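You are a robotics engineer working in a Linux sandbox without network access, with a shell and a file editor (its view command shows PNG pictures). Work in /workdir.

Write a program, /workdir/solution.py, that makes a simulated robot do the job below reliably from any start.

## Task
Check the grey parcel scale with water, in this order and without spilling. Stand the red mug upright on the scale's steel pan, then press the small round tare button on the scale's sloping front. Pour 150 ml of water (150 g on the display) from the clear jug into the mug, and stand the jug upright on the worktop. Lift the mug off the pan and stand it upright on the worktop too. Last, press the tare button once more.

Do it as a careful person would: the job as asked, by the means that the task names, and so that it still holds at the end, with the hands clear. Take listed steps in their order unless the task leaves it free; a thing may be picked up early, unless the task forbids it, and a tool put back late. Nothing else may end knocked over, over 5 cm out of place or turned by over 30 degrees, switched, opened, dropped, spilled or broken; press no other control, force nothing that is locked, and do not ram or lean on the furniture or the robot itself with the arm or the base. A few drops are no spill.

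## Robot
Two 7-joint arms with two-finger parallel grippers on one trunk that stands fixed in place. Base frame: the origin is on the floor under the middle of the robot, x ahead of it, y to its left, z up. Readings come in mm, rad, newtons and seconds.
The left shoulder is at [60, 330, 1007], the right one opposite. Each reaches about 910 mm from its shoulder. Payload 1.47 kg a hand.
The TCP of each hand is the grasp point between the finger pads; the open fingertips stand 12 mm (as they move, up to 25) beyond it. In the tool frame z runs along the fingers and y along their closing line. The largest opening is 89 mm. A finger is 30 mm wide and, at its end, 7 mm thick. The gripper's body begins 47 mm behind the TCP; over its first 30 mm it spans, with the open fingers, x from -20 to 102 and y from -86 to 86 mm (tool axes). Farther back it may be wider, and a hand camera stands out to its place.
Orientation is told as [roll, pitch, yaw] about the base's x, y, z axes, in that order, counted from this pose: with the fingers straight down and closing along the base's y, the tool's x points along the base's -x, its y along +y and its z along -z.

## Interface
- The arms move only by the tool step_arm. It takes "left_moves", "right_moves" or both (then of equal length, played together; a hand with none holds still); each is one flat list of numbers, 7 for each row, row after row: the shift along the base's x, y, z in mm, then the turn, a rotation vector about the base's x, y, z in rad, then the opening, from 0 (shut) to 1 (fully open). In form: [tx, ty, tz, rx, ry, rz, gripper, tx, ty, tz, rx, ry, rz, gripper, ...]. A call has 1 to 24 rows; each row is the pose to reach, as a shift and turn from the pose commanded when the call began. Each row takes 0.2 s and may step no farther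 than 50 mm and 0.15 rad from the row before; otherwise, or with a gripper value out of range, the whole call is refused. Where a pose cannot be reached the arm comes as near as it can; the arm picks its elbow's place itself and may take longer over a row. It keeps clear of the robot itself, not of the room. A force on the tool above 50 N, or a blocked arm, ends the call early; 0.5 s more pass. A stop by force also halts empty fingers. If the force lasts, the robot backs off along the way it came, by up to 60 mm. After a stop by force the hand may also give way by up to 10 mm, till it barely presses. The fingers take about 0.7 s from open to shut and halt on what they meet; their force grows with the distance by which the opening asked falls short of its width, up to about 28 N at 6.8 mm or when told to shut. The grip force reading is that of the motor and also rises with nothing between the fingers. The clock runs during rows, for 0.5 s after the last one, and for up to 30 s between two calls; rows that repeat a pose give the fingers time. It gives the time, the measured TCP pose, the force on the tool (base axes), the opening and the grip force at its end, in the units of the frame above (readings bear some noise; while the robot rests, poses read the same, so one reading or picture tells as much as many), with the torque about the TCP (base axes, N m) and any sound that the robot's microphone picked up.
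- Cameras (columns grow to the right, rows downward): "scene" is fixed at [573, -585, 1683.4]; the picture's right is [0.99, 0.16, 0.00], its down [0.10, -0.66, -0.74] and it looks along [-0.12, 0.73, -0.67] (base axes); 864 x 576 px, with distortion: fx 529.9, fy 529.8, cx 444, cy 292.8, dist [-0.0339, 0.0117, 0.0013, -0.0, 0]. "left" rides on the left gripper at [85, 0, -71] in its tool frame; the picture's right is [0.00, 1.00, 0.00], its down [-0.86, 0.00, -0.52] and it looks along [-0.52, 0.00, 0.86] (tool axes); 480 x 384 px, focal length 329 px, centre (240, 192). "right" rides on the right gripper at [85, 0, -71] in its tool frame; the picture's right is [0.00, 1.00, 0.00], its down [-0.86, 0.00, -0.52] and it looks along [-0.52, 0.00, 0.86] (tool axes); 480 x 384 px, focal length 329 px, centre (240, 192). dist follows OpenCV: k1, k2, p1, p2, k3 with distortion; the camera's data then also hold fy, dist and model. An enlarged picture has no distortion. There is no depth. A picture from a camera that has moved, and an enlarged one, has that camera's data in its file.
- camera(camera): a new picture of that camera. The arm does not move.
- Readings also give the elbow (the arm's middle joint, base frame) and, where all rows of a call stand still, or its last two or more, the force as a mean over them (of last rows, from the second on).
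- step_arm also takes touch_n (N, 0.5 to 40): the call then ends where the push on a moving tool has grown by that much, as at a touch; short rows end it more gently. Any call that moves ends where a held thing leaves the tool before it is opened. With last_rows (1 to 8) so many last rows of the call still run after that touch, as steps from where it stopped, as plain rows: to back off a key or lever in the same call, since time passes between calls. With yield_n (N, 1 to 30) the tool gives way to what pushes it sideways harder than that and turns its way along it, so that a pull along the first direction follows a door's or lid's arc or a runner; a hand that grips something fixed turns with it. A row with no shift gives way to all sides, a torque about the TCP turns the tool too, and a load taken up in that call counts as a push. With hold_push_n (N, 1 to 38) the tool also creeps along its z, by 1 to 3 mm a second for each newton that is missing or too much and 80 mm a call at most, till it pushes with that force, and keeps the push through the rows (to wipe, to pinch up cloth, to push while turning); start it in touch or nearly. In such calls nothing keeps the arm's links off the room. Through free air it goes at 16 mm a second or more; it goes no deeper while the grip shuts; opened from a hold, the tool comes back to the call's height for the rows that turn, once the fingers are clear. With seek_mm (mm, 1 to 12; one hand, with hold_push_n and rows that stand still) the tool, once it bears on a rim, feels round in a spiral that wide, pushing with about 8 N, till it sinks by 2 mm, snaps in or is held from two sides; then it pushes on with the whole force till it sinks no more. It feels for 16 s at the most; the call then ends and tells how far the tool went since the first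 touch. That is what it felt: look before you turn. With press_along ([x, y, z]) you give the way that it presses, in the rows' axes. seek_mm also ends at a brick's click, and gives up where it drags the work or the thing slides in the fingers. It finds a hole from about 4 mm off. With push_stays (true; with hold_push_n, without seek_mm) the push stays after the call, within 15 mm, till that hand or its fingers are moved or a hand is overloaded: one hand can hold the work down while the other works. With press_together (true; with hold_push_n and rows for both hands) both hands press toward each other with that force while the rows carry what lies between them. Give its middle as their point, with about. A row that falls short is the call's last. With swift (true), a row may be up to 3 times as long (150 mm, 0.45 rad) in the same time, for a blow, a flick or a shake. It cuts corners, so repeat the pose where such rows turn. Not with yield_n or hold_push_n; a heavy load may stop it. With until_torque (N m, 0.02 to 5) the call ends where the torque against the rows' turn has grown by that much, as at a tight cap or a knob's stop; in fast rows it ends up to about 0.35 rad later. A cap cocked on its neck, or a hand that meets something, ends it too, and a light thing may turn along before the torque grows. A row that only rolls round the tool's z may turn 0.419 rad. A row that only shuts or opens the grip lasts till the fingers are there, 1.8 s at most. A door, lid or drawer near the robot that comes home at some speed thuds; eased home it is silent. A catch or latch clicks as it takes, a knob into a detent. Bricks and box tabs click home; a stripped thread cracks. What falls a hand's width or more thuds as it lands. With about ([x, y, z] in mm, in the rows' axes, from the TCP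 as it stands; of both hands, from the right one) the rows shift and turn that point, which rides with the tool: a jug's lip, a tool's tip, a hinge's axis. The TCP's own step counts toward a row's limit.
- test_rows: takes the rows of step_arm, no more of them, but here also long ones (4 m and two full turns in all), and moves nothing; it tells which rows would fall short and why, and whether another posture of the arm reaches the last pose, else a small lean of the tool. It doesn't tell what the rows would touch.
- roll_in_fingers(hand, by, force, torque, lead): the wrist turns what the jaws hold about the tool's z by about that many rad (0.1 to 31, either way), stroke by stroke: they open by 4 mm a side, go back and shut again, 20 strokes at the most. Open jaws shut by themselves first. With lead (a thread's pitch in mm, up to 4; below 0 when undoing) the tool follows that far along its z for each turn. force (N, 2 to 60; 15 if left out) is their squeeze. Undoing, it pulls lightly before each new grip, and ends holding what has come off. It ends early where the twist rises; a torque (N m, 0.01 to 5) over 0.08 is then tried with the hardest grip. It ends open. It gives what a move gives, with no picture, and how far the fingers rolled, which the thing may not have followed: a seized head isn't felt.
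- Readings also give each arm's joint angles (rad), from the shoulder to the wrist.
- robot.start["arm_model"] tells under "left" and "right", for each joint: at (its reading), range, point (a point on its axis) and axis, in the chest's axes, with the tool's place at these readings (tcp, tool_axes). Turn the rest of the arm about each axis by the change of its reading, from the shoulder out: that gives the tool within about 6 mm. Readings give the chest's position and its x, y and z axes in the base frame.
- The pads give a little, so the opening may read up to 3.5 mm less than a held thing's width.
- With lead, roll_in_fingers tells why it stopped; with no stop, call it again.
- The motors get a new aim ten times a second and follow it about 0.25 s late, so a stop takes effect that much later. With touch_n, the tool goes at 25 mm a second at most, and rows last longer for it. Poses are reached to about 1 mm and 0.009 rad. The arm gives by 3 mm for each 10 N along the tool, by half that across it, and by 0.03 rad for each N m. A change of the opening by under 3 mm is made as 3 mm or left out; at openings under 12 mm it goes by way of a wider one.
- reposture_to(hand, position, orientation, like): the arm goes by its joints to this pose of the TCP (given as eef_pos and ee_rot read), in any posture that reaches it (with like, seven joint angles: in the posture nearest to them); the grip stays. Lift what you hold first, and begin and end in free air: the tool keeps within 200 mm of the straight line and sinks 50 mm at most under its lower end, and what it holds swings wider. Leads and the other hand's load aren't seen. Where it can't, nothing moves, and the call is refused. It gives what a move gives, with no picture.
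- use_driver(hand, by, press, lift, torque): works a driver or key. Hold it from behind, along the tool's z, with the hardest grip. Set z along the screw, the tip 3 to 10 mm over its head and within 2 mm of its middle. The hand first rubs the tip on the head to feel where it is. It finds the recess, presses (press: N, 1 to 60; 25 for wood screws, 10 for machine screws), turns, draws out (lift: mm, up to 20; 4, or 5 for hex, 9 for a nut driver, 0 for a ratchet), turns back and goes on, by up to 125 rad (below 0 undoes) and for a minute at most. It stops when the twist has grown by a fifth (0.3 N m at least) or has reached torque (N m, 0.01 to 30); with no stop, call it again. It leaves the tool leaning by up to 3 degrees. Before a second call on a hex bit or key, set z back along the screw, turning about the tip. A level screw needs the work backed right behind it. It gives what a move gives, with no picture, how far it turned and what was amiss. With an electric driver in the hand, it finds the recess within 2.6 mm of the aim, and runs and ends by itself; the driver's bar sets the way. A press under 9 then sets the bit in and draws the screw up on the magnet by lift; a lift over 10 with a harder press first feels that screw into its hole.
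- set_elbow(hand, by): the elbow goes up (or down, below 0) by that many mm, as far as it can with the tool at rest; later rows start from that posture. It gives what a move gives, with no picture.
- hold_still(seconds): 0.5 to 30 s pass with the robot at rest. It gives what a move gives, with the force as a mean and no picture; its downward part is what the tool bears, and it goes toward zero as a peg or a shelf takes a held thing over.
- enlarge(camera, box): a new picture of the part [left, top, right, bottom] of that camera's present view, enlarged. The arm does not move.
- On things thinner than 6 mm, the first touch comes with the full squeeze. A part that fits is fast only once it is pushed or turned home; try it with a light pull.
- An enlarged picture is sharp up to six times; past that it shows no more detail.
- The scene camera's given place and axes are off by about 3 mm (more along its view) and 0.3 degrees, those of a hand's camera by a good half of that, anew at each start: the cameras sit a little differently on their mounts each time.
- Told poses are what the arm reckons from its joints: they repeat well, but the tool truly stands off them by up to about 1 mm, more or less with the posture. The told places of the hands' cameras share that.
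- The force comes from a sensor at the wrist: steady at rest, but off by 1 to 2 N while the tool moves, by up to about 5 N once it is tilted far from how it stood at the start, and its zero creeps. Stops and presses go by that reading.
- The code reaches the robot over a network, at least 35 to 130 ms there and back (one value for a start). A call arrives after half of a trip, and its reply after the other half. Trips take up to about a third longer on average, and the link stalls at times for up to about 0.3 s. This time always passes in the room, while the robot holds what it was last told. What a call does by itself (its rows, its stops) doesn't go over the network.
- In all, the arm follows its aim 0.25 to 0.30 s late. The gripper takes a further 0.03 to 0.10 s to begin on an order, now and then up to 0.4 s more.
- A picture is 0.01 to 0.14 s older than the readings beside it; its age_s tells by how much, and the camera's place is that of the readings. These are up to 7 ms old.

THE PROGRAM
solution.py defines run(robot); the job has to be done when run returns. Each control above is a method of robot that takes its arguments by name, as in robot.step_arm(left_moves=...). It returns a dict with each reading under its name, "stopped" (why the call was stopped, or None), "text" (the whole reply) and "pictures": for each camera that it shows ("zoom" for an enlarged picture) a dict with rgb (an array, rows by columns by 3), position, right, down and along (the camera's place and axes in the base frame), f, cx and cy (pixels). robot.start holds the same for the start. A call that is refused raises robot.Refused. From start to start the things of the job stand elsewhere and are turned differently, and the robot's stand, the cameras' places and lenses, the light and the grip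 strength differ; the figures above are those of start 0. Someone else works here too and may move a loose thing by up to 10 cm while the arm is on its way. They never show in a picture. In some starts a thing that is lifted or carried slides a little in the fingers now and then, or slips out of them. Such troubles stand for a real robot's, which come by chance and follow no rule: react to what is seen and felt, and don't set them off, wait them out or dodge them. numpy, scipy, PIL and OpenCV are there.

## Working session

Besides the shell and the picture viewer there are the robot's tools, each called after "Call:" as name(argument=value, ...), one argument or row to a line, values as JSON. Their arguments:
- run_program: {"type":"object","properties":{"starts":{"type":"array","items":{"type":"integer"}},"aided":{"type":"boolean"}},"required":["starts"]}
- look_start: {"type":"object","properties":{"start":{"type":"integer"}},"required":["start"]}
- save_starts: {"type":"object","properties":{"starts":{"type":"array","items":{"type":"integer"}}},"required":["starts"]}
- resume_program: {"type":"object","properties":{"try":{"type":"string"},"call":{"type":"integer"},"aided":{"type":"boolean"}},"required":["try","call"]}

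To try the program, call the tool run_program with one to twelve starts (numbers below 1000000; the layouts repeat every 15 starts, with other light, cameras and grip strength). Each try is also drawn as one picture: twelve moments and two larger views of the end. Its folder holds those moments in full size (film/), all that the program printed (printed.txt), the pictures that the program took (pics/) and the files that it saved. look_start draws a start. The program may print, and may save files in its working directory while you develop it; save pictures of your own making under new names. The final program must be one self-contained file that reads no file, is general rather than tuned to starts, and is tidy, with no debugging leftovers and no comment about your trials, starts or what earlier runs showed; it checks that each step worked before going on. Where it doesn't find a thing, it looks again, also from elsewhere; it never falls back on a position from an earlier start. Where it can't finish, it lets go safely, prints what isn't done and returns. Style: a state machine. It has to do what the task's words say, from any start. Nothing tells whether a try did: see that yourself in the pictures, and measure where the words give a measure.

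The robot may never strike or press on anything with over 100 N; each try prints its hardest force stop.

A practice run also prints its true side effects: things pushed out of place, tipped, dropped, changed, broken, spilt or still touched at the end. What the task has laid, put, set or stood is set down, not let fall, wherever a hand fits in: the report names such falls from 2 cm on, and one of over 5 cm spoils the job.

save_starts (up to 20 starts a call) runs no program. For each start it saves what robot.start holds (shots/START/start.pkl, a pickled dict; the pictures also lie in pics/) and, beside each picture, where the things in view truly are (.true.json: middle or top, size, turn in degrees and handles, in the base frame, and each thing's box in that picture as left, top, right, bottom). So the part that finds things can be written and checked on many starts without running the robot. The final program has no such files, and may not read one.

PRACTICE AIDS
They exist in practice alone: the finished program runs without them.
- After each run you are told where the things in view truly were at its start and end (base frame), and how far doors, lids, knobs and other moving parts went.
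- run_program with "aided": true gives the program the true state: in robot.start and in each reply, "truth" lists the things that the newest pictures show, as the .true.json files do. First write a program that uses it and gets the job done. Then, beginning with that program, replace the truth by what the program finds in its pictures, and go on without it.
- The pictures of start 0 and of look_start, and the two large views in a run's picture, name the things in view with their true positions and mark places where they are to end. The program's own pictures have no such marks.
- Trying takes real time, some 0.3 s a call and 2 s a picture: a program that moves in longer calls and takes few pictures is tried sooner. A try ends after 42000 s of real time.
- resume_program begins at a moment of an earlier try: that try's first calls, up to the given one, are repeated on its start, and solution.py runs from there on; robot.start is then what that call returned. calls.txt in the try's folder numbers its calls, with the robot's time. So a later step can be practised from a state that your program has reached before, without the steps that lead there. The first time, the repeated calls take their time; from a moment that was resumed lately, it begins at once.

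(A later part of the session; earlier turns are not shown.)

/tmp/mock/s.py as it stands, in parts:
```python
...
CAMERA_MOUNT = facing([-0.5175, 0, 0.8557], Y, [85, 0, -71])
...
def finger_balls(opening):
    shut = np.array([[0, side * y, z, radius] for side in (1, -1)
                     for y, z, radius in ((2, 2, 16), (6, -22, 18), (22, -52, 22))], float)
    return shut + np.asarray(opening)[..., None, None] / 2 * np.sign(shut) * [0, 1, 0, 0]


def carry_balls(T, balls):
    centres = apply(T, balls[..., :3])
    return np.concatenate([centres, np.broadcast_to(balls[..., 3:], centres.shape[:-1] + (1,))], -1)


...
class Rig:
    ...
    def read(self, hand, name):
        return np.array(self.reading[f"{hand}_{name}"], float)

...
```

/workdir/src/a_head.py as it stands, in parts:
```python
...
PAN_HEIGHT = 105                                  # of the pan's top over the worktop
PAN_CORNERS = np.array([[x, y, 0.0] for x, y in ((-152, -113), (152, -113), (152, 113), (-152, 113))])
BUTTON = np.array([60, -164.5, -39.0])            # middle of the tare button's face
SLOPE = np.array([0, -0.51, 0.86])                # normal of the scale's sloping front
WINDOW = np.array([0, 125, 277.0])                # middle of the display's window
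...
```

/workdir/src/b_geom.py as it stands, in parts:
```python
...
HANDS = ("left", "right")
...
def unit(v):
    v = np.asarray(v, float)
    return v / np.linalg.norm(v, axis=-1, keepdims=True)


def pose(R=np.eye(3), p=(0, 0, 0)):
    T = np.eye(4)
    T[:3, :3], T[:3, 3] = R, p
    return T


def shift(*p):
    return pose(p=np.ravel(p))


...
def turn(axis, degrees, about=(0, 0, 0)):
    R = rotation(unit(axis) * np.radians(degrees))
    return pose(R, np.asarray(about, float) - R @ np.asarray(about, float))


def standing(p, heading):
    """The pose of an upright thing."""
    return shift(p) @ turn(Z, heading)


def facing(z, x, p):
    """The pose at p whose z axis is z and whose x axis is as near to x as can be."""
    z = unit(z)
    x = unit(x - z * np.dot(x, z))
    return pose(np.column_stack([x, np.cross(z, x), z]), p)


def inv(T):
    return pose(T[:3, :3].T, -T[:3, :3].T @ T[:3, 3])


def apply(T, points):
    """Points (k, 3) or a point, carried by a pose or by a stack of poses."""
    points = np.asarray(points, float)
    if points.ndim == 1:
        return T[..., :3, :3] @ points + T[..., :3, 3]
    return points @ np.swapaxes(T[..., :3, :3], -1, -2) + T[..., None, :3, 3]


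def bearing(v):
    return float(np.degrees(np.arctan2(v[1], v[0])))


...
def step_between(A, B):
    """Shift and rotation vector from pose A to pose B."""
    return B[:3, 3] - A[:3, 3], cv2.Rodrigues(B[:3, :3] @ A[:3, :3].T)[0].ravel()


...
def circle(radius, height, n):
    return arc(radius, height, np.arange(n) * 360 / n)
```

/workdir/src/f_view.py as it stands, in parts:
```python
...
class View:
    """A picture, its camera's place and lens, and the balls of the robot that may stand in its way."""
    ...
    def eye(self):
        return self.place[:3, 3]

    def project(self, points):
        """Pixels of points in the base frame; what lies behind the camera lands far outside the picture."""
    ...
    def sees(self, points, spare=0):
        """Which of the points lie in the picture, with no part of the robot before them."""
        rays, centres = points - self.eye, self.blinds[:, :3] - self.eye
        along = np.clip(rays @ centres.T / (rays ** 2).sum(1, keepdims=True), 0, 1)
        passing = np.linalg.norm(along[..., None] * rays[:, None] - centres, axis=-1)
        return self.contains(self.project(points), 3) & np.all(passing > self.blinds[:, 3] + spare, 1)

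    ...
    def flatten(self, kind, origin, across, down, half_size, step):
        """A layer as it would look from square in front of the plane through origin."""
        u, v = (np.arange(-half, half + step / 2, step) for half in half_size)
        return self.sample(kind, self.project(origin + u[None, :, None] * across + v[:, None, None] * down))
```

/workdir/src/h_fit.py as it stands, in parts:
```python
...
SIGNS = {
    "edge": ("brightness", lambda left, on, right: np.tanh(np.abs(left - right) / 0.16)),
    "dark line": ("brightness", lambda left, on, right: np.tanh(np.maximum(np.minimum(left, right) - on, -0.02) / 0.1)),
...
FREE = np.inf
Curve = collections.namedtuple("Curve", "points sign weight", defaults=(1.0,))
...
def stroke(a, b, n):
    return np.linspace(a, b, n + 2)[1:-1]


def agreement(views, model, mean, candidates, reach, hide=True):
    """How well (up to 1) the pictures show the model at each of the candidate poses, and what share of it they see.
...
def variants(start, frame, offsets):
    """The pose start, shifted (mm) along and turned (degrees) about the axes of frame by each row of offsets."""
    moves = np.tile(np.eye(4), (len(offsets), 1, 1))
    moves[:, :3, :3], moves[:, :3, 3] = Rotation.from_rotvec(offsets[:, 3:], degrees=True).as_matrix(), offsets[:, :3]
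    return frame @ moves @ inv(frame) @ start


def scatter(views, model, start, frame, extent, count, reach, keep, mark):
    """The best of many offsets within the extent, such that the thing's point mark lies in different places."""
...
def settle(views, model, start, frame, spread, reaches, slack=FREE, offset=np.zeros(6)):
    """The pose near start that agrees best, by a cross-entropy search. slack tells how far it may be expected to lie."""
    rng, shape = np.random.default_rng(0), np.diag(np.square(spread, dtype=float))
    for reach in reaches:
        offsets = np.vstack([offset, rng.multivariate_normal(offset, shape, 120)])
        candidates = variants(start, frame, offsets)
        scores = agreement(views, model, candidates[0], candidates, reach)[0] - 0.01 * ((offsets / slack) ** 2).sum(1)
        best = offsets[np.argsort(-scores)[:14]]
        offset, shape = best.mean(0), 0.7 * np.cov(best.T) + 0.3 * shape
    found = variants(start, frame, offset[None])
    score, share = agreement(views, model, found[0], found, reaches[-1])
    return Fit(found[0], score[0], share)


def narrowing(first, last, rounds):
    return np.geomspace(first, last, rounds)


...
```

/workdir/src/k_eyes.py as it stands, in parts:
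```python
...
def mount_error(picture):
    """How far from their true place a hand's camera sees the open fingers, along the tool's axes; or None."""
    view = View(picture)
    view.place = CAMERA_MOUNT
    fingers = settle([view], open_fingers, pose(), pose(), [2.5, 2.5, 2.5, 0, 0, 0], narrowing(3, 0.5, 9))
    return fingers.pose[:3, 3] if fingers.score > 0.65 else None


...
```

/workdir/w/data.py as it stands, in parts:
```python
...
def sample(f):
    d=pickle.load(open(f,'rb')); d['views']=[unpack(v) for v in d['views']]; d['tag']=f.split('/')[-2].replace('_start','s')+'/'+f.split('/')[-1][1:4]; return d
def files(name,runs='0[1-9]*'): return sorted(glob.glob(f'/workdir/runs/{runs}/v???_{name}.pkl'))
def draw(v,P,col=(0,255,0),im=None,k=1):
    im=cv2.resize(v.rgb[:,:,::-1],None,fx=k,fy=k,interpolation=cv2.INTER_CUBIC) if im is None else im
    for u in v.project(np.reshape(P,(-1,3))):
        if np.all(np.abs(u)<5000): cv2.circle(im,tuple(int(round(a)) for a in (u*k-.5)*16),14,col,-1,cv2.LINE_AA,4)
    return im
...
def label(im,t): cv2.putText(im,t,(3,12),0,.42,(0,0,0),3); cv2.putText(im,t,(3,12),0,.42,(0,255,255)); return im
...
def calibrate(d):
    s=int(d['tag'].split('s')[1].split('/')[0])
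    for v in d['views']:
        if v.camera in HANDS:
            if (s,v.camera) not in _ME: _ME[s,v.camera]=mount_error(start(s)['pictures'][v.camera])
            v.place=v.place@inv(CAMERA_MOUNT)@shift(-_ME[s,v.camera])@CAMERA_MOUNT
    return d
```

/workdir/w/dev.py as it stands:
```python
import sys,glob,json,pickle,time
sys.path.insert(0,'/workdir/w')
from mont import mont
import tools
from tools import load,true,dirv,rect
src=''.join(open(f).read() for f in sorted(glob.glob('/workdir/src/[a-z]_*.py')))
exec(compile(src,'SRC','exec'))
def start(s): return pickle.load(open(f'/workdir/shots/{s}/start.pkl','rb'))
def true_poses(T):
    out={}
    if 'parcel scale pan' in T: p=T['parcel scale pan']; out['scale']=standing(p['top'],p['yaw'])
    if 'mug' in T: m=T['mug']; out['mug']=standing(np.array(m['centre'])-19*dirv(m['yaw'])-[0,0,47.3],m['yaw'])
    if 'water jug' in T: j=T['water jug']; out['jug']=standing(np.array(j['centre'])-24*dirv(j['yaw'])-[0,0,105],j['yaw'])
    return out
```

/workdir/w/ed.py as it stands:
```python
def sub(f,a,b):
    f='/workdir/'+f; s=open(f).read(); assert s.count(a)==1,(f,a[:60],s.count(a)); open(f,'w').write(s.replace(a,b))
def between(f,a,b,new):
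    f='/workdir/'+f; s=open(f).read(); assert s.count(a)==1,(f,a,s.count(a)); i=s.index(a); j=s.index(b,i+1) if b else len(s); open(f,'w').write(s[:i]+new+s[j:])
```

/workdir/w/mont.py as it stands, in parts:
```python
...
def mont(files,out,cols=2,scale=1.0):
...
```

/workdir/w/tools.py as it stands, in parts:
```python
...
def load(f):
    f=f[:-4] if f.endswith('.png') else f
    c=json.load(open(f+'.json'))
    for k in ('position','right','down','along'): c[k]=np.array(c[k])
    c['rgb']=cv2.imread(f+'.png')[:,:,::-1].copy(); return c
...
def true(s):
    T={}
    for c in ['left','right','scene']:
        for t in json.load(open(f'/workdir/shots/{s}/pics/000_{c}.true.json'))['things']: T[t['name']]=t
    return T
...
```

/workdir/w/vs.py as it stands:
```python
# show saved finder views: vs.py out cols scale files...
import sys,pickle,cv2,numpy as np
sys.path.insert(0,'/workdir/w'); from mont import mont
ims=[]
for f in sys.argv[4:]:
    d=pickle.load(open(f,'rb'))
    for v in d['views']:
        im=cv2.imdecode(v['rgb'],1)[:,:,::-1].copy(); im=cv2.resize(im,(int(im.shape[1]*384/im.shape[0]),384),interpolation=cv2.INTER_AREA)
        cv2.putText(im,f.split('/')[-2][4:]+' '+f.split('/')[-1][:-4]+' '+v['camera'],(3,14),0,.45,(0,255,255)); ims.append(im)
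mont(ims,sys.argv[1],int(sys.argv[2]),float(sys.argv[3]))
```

View /workdir/w/a.png

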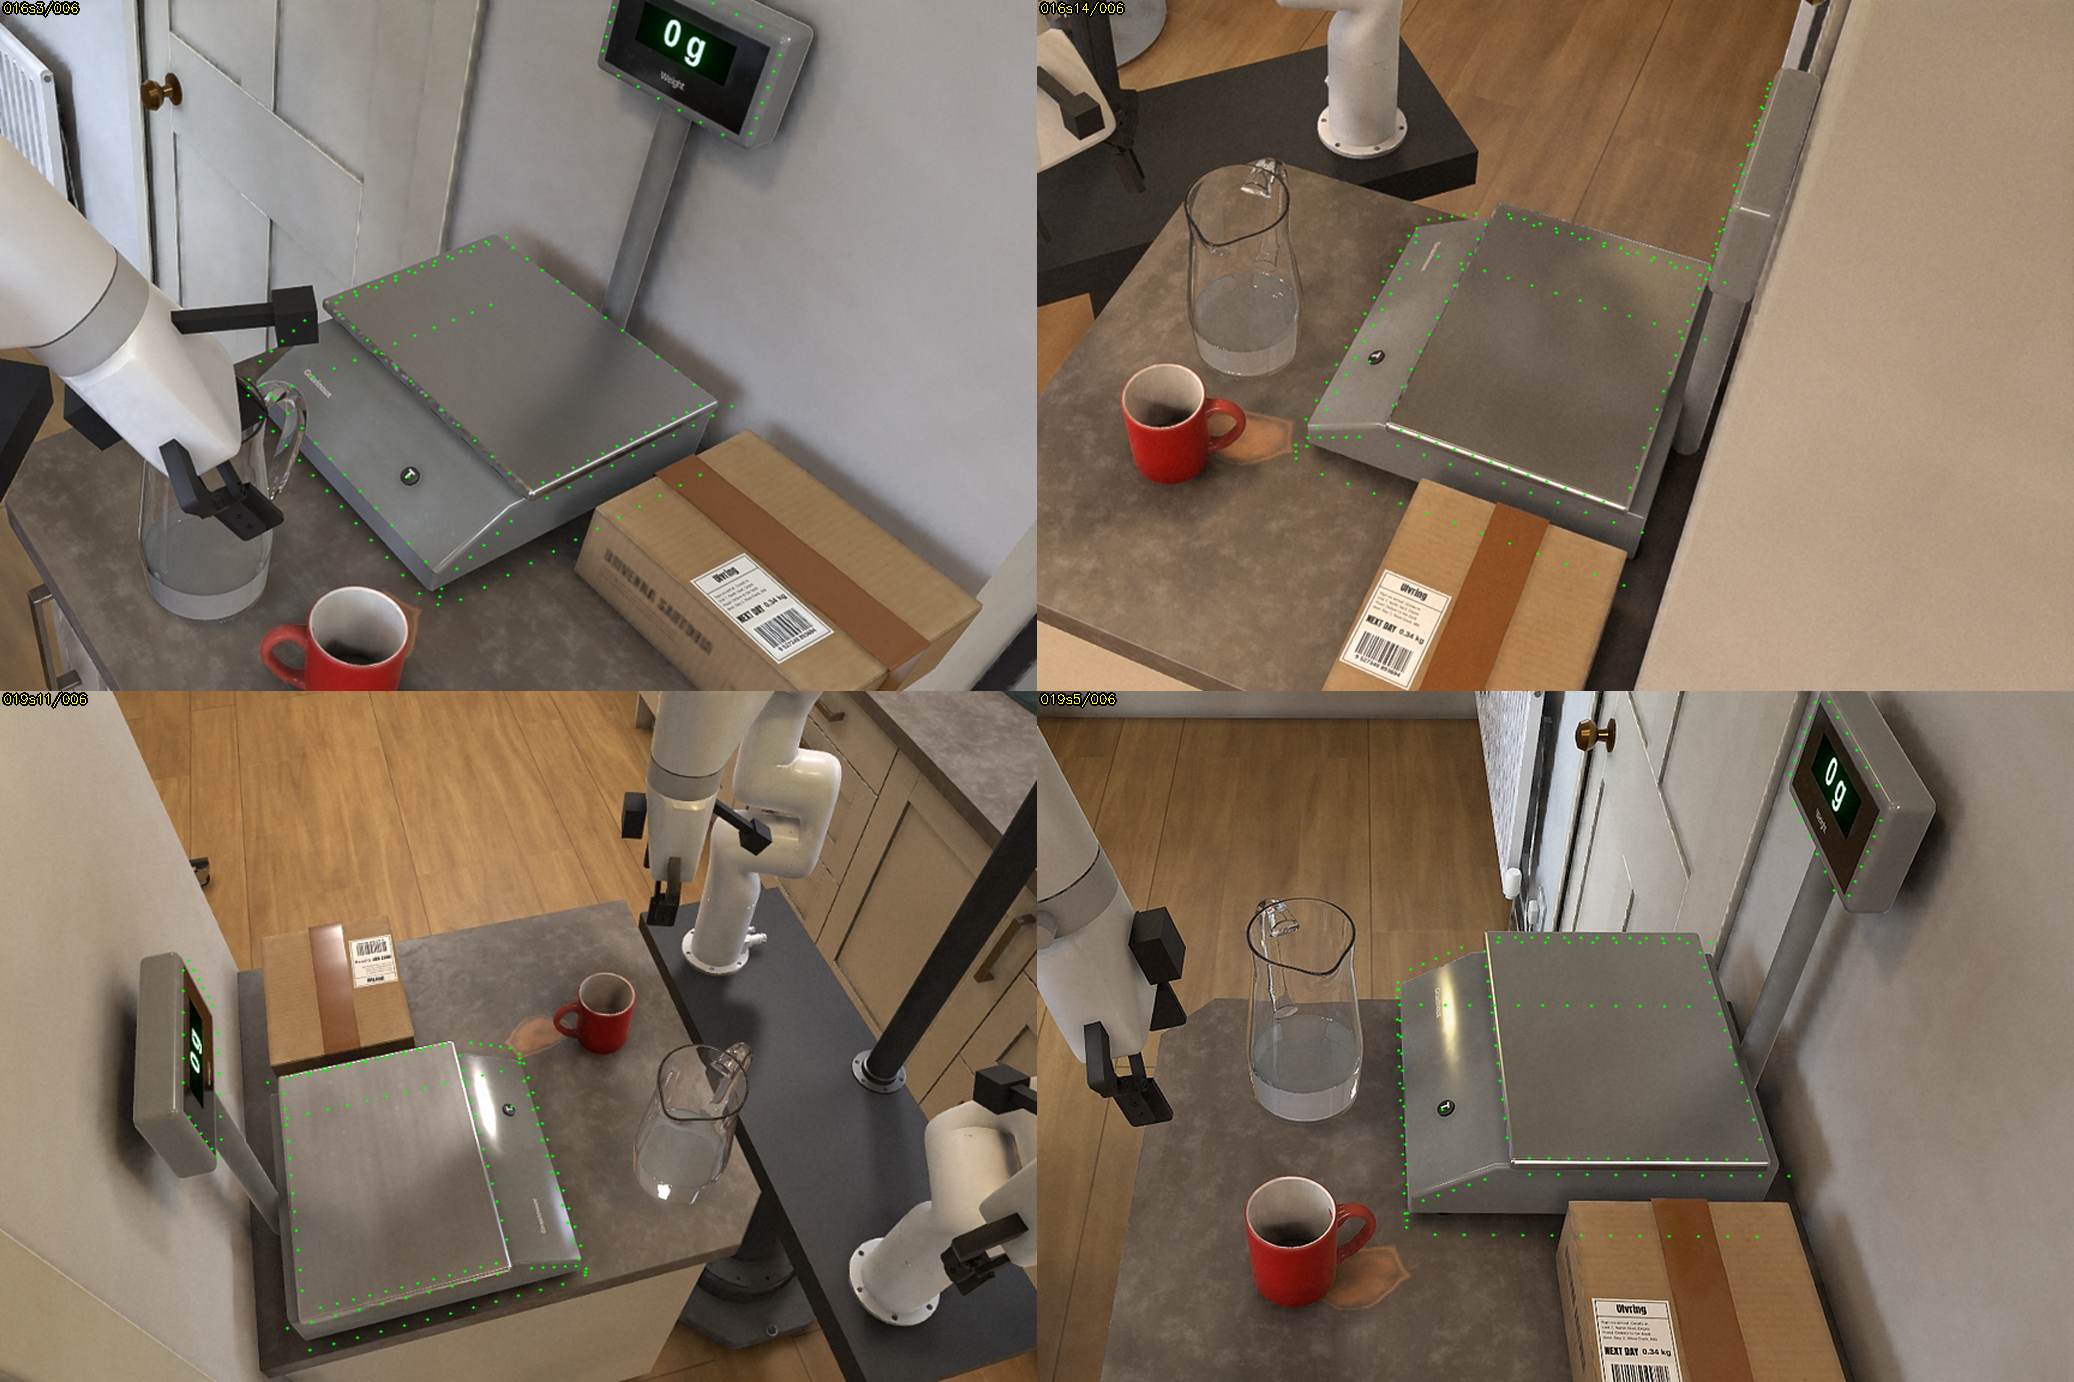

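```bash
cd /workdir && cat >> w/data.py <<'E'
def layout(s):
    d=json.load(open(f'/workdir/shots/{s}/pics/000_scene.true.json')); d=d if isinstance(d,list) else d['things']
    d={t['name']:t for t in d}; P=true_poses(d); P['button']=np.array(d['parcel scale tare button']['handles'][0]) if 'parcel scale tare button' in d else None
    if s%15==4 and 'scale' in P: P['scale']=P['scale']@turn(Y,-2.85)
    return P
def start_of(d): return int(d['tag'].split('s')[1].split('/')[0])
E
cat > /tmp/p.py <<'E'
exec(open('/workdir/w/data.py').read())
print([apply(inv(layout(s)['scale']),layout(s)['button']) for s in (0,1,4,5,9)])
V=[]
for n in ('find_button','find_jug','find_mug'):
    for f in files(n):
        d=sample(f)
        if d['views'][0].camera=='scene' or 's11' in d['tag']: continue
        d=calibrate(d); S=layout(start_of(d))['scale']; v=d['views'][0]
        if v.sees(apply(S,PAN_CORNERS)).sum()>=2: V.append((v,S,d['tag']))
for s in [*range(15),*range(105,145)]:
    st=start(s)
    for h in HANDS:
        v=View(st['pictures'][h],h); v.place=v.place@inv(CAMERA_MOUNT)@shift(-mount_error(st['pictures'][h]))@CAMERA_MOUNT
        v.blinds=carry_balls(v.place@inv(CAMERA_MOUNT),finger_balls(89)); S=layout(s)['scale']
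        if v.sees(apply(S,PAN_CORNERS)).sum()>=1: V.append((v,S,f'{s}{h}'))
print(len(V))
# mean gradient across cross-sections of the edges
def section(a,b,u,w,cond):
    acc=0;n=0
    g=np.arange(-20,20.1,1)
    for v,S,t in V:
        e=apply(inv(S),v.eye)
        if not cond(e): continue
        P=stroke(a,b,12); ok=v.sees(apply(S,P))
        if ok.sum()<3: continue
        P=P[ok]; Q=P[None,None]+g[None,:,None,None]*np.array(u)+g[::-1,None,None,None]*np.array(w)
        px=v.project(apply(S,Q.reshape(-1,3))); al=v.project(apply(S,np.array([a,b],float))); al=unit(al[1]-al[0]); nn=np.array([al[1],-al[0]])*1.3
        s=[v.sample('brightness',px[None]+k*nn,.5)[0] for k in (1,0,-1)]
        val=np.tanh((np.max(s,0)-np.min(s,0))/.16).reshape(41,41,-1)
        acc=acc+val.sum(-1); n+=len(P)
    im=cv2.applyColorMap(np.clip(acc/max(n,1)*300,0,255).astype(np.uint8) if n else np.zeros((41,41),np.uint8),cv2.COLORMAP_JET); im=cv2.resize(im,None,fx=8,fy=8,interpolation=0)
    for i in range(0,41,5):
        for j in range(0,41,5): cv2.circle(im,(i*8+4,j*8+4),3 if i==j==20 else 1,(255,255,255),-1)
    return label(im,f'{a} n={n}')
T=lambda e:True
ims=[section([-140,-113,0],[140,-113,0],Y,Z,T),section([152,-100,0],[152,100,0],X,Z,T),section([-152,-100,0],[-152,100,0],X,Z,T),section([-140,113,0],[140,113,0],Y,Z,T),
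section([-140,-200,-60],[140,-200,-60],Y,Z,T),section([-140,-200,-95],[140,-200,-95],Y,Z,lambda e:e[1]<-220),section([155,-190,-54],[155,-130,-19],X,Z,T),section([-155,-190,-54],[-155,-130,-19],X,Z,T),section([155,-190,-95],[155,-90,-95],X,Z,lambda e:e[0]>170),section([-140,-130,-15],[140,-130,-15],Y,Z,T)]
mont(ims,'w/a.png',5)
E
OMP_NUM_THREADS=1 timeout 500 python3 /tmp/p.py | cut -c1-420
```

```text
[array([  60.1, -164.8,  -39. ]), array([  60.1, -164.8,  -39. ]), array([  60.3, -164. ,  -40. ]), array([  60., -164.,  -39.]), array([  60., -164.,  -39.])]
113
```

View /workdir/w/a.png

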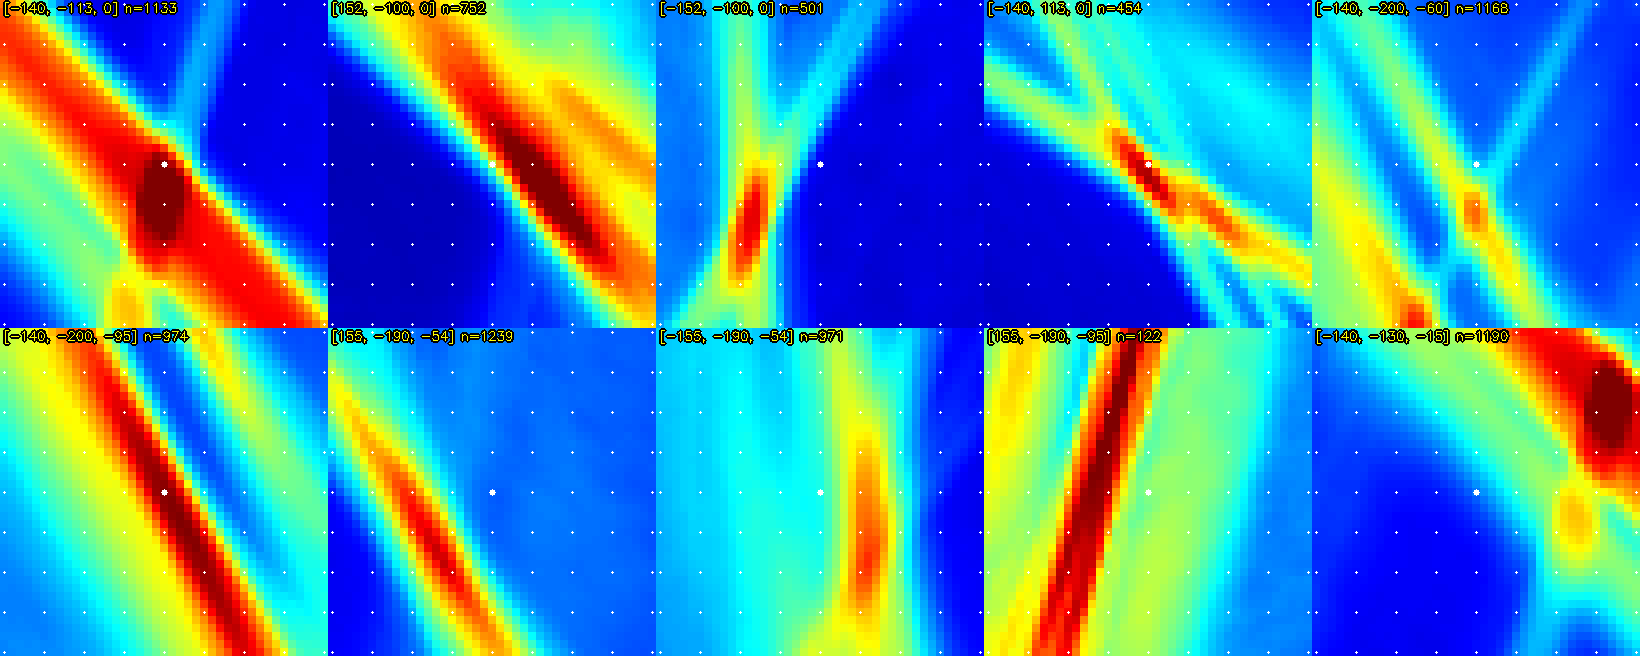

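```bash
cd /workdir && python3 - <<'E'
import sys; sys.path.insert(0,'/workdir/w')
from ed import *
sub('src/a_head.py','np.array([[x, y, 0.0] for x, y in ((-152, -113), (152, -113), (152, 113), (-152, 113))])','np.array([[x, y, -3.0] for x, y in ((-159, -114), (159, -114), (159, 116), (-159, 116))])')
sub('src/h_fit.py','''    "edge": ("brightness", lambda left, on, right: np.tanh(np.abs(left - right) / 0.16)),''','''    "edge": ("brightness", lambda left, on, right: np.tanh(np.ptp([left, on, right], axis=0) / 0.2)),''')
E
cat > src/j_scale.py <<'E'


# ---------------------------------------------------------------- finding the scale and its button

BUTTON_FACE = facing(SLOPE, X, BUTTON)
GLASS = np.array([[x, WINDOW[1], z] for x, z in ((-79, 226), (79, 226), (79, 311), (-79, 311))])


def button_disc(eye):
    return [Curve(apply(BUTTON_FACE, circle(BR, BZ, 14)), "dark at left")]
BR,BZ=9,-1

def scale_edges(eye):
    """The pan's outline, the body's edges that face the eye, the button, and the display's dark glass."""
    edges = [stroke(a, b, 12) for a, b in zip(PAN_CORNERS, np.roll(PAN_CORNERS, 1, 0))]
    edges += [stroke([-149, -200, z], [149, -200, z], 10) for z in (-66, -95) if z == -66 or eye[1] < -250]
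    edges += [stroke([x, -200, -66], [x, -118, -18], 5) for x in (-149, 149)]
    edges += [stroke([x, -200, -95], [x, 0, -95], 7) for x in (-149, 149) if eye[0] / x > 1.3]
    curves = [Curve(points, "edge") for points in edges] + button_disc(eye)
    if unit(eye - WINDOW)[1] < -0.2:
        curves += [Curve(stroke(a, b, 5), "dark at left") for a, b in zip(GLASS, np.roll(GLASS, -1, 0))]
    return curves


def dark_spots(view, middle, half_size, count):
    """The places on the level plane through middle that look most like a dark spot of the button's size."""
    step = 2.0
    flat = cv2.GaussianBlur(view.flatten("brightness", middle, X, Y, (half_size, half_size), step), (0, 0), 3.5 / step)
    around = np.min([np.roll(flat, np.round(p[:2] / step).astype(int), (0, 1)) for p in circle(17, 0, 12)], 0)
    depth = around - flat
    rows, columns = np.nonzero((depth == cv2.dilate(depth, np.ones((11, 11)))) & (depth > 0.02))
    best = np.argsort(-depth[rows, columns])[:count]
    return middle + np.column_stack([columns * step - half_size, rows * step - half_size, 0 * rows])[best]


def fit_scale(view, start, slack):
    """The scale near the pose start; its height is known within about slack mm, and it may lean a little."""
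    return settle([view], scale_edges, start, start, [6, 6, slack, 0.5, 1, 1.5], narrowing(8, 2, 14),
                  [FREE, FREE, slack, 1, 3, FREE])


def find_scale(view, near, slack):
    """The pose of a scale that faces the robot, within reach of the point near and on the same ground; or None."""
    starts = []
    for spot in dark_spots(view, near + (PAN_HEIGHT + BUTTON[2]) * Z, 650, 25):
        square = standing(spot, bearing(spot) - 90) @ shift(-BUTTON)
        turned = variants(square, shift(spot), np.outer(np.arange(-70, 71, 2.5), [0, 0, 0, 0, 0, 1]))
        scores = agreement([view], scale_edges, square, turned, 7, hide=False)[0]
        starts.append((scores.max(), turned[scores.argmax()]))
    starts.sort(key=lambda start: -start[0])
    best = best_fit([fit_scale(view, start, slack) for _, start in starts[:6]], LEAST_SCALE, 0.5)
    return best and best.pose
LEAST_SCALE=0

def find_button(view, scale):
    """The middle of the button's face, close to where the scale's pose puts it; or None."""
    frame = scale @ BUTTON_FACE
    offset = scatter([view], button_disc, scale, frame, [22, 22, 0, 0, 0, 0], 900, 3, 1, BUTTON)[0]
    fit = settle([view], button_disc, scale, frame, [1.5, 1.5, 0, 0, 0, 0], narrowing(3, 1.2, 5), offset=offset)
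    return apply(fit.pose, BUTTON) if best_fit([fit], 0.5, 0.6) else None
E
cat > w/t_fs.py <<'E'
exec(open('/workdir/w/data.py').read())
ZE=12
for a in sys.argv[1:]: exec(a)
_bf=best_fit; LAST=[None,None]
def best_fit(f,*a,**k): LAST[0]=_bf(f,*a,**k); LAST[1]=f; return LAST[0]
rng=np.random.default_rng(1); out=[]; wrong=[]; ims=[]
def one(tag,v,s):
    L=layout(s); S=L['scale']; t=time.time(); r=find_scale(v,L['mug'][:3,3]+[0,0,rng.uniform(-ZE,ZE)],8); t=time.time()-t; F=LAST[0]
    wrong.extend(f.score for f in LAST[1] if np.linalg.norm(f.pose[:3,3]-S[:3,3])>40 and f.share>.5)
    if r is None: print(tag,'None'); return
    d,w=step_between(S,r); w=np.degrees(S[:3,:3].T@w); out.append((*d,*w,F.score*10,t))
    if np.linalg.norm(d)>20 or np.abs(w).max()>2 or F.score<.55:
        print(tag,d,w,'%.2f %.2f'%(F.score,F.share)); ims.append(label(fit(draw(v,apply(r,np.vstack([c.points for c in scale_edges(apply(inv(r),v.eye))]))),400),tag))
for s in [*range(15),*range(105,145)]: one(str(s),View(start(s)['pictures']['scene'],'scene'),s)
for f in files('find_scale')[::2]: d=sample(f); one(d['tag'],d['views'][0],start_of(d))
o=np.array(out); print(len(o),'median',np.median(o,0),'abs 90%',np.percentile(np.abs(o),90,0)); print('wrong',np.sort(wrong)[-8:]*10,'right',np.sort(o[:,6])[:12])
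if ims: mont(ims[:12],'w/a.png',3)
E
OMP_NUM_THREADS=1 timeout 500 python3 w/t_fs.py
```

```text
2 [-19.7  10.3  -9.5] [-0.   0.7  0.6] 0.74 1.00
125 [ 8.4 29.  21.1] [-0.1 -2.3  0.7] 0.68 1.00
139 [40.2 -6.4 17.9] [0.1 0.1 0.3] 0.76 1.00
016s13/013 [-11.  -14.2  16.2] [0.8 0.1 0.2] 0.56 0.91
019s2/015 [-21.4  12.4 -11.6] [-0.2  1.1  0.8] 0.76 1.00
78 median [ 1.2  2.4 -0.4  0.1  0.3  0.3  7.8  0.6] abs 90% [10.5 11.3  9.3  0.5  0.8  0.9  8.4  0.7]
wrong [5.2 5.2 5.3 5.3 5.3 5.5 5.6 7.6] right [5.5 5.5 5.6 6.2 6.7 6.8 6.8 6.8 6.9 6.9 7.1 7.1]
```

View /workdir/w/a.png

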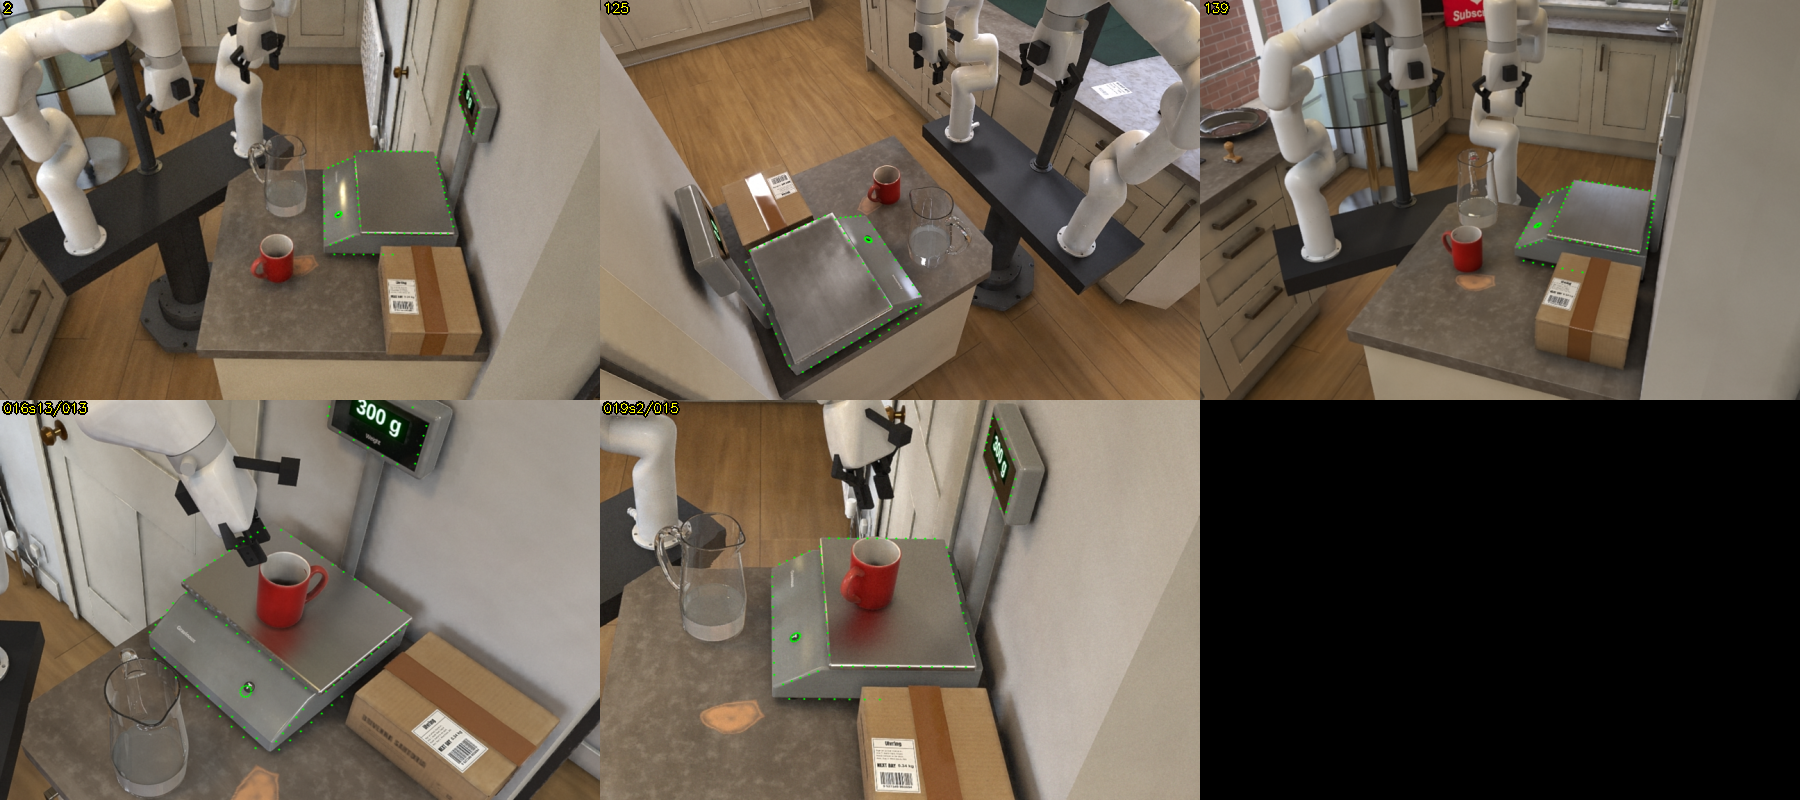

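```bash
cd /workdir && python3 - <<'E'
import sys; sys.path.insert(0,'/workdir/w')
from ed import *
sub('src/h_fit.py','''    rng, shape = np.random.default_rng(0), np.diag(np.square(spread, dtype=float))
''','''    rng, shape = np.random.default_rng(0), np.diag(np.square(spread, dtype=float))
    # One picture tells least about the place along its line of sight.
    sight = unit(apply(inv(frame), views[0].eye))
    shape[:3, :3] += np.outer(sight, sight) * (spread[2] / max(abs(sight[2]), 0.5)) ** 2
    shape[2, 2] -= spread[2] ** 2 - min(spread[0], spread[2]) ** 2 / 4
''')
sub('src/j_scale.py','[6, 6, slack, 0.5, 1, 1.5], narrowing(8, 2, 14)','[3, 3, slack + 2, 0.4, 1, 1.2], narrowing(7, 2, 14)')
E
OMP_NUM_THREADS=1 timeout 500 python3 w/t_fs.py & OMP_NUM_THREADS=1 timeout 500 python3 w/t_fm.py | grep -v lying; wait
```

```text
2 [-19.6   9.8  -9. ] [0.  1.  0.8] 0.74 1.00
125 [ 4.8 28.7 16.2] [ 0.3 -2.9  2.2] 0.65 1.00
129 [-1.   8.5 -7.3] [-0.1  2.2  0.5] 0.68 1.00
139 [43.  -8.7 18.7] [-0.4 -0.4  0.4] 0.79 1.00
016s13/013 [-11.9 -13.3  15.8] [ 0.6  0.2 -0.1] 0.51 0.91
019s2/015 [-21.1  12.4 -11.6] [-0.1  1.2  0.8] 0.74 1.00
78 median [ 1.7  3.1 -0.7  0.1  0.3  0.4  7.7  0.6] abs 90% [10.4 10.2  9.   0.4  1.   1.   8.3  0.7]
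wrong [5.2 5.3 5.3 5.4 5.4 5.5 5.7 7.9] right [5.1 5.5 6.1 6.1 6.5 6.5 6.8 6.8 7.  7.1 7.1 7.1]
016s0/021 scene None
016s0/027 left None
016s13/008 left [-0.7  3.4  1.9] -2.7 score 0.42 share 1.00  2.39s
016s3/016 scene [-2.9  2.3  0.8] -5.5 score 0.46 share 0.53  0.93s
016s6/030 scene [ 6.5  5.6 -2.2] 164.5 score 0.51 share 0.87  0.96s
019s10/012 left None
019s10/054 left None
019s12/021 scene None
019s12/063 scene [2.2 2.2 0.2] 21.6 score 0.47 share 0.88  0.93s
019s2/001 scene [-19.1   6.1 -11.2] -1.0 score 0.62 share 1.00  0.86s
019s5/008 left [0.8 3.4 0.5] 0.8 score 0.48 share 0.89  0.82s
117 [  8.7 -33.4 -48.1] -9.0 score 0.50 share 1.00  0.41s
121 [ 22.3 -46.2 -29.1] -1.0 score 0.58 share 1.00  0.44s
124 median [ 0.3 -0.1  0.3  0.   8.3  0.2] abs 90% [1.8 2.7 2.1 2.6 9.6 0.3]
66 median [ 3.9  3.5 -0.8  0.   7.5  0.2] abs 90% [9.5 8.  2.  4.  8.7 0.3]
67 median [-0.1  3.  -2.7 -1.   6.9  0.4] abs 90% [11.   8.  11.4  8.   7.5  0.9]
```

```bash
cd /workdir && cat > w/t_fb.py <<'E'
exec(open('/workdir/w/data.py').read())
for a in sys.argv[1:]: exec(a)
_bf=best_fit; LAST=[None,None]
def best_fit(f,*a,**k): LAST[0]=_bf(f,*a,**k); LAST[1]=f; return LAST[0]
rng=np.random.default_rng(1); ims=[]
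for f in files('find_button'):
    d=calibrate(sample(f)); v=d['views'][0]; S=layout(start_of(d))['scale']; g=shift(*rng.uniform(-9,9,2),rng.uniform(-3,3))@S
    r=find_button(v,g); F=LAST[1][0]
    print(d['tag'],v.camera,None if r is None else inv(S@BUTTON_FACE)[:3,:3]@(r-apply(S,BUTTON)),'%.2f %.2f'%(F.score,F.share))
    ims.append(label(fit(draw(v,apply(F.pose,button_disc(0)[0].points)),256),d['tag']))
mont(ims,'w/a.png',6)
E
OMP_NUM_THREADS=1 timeout 500 python3 w/t_fb.py;  python3 w/vs.py w/b.png 4 0.85 $(ls runs/01[69]_*/v*fit_held*)
```

```text
016s0/014 left [ 0.3 -1.6 -4.8] 0.94 1.00
016s0/032 left [ 1.3 -0.2 -2.1] 0.85 1.00
016s13/014 left [-0.5 -1.1 -1.3] 0.96 1.00
016s13/032 left [-0.   2.   1.6] 0.89 1.00
016s14/014 left [ 0.7 -0.7 -1.8] 0.85 1.00
016s14/032 left [2.6 2.4 2.2] 0.98 1.00
016s3/014 left [0.2 4.9 4.8] 0.97 1.00
016s3/032 right [3.3 3.2 4. ] 0.98 1.00
016s6/014 left [-0.3 -1.  -4.2] 0.97 1.00
016s6/033 left [-2.   3.   6.1] 0.83 1.00
016s8/018 left [2.1 1.1 3. ] 0.97 1.00
016s8/054 left [ 0.5  0.5 -0.4] 0.93 1.00
019s1/014 left [2.5 0.3 2.6] 0.98 1.00
019s1/051 left [2.9 0.  3.7] 0.98 1.00
019s10/014 left [ 1.9 -0.2  2.7] 0.98 1.00
019s10/058 left [-0.4 -0.2  1.2] 0.72 1.00
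019s12/014 left [1.2 0.5 1.2] 0.98 1.00
019s12/066 left [-0.9  2.7  1.7] 0.84 1.00
019s2/016 left [2.8 0.7 6.6] 0.98 1.00
019s2/060 left [-2.2 -0.8 -4.9] 0.97 1.00
019s5/014 left [3.2 1.7 2.8] 0.97 1.00
019s5/057 left [-0.9 -0.6 -3.1] 0.95 1.00
```

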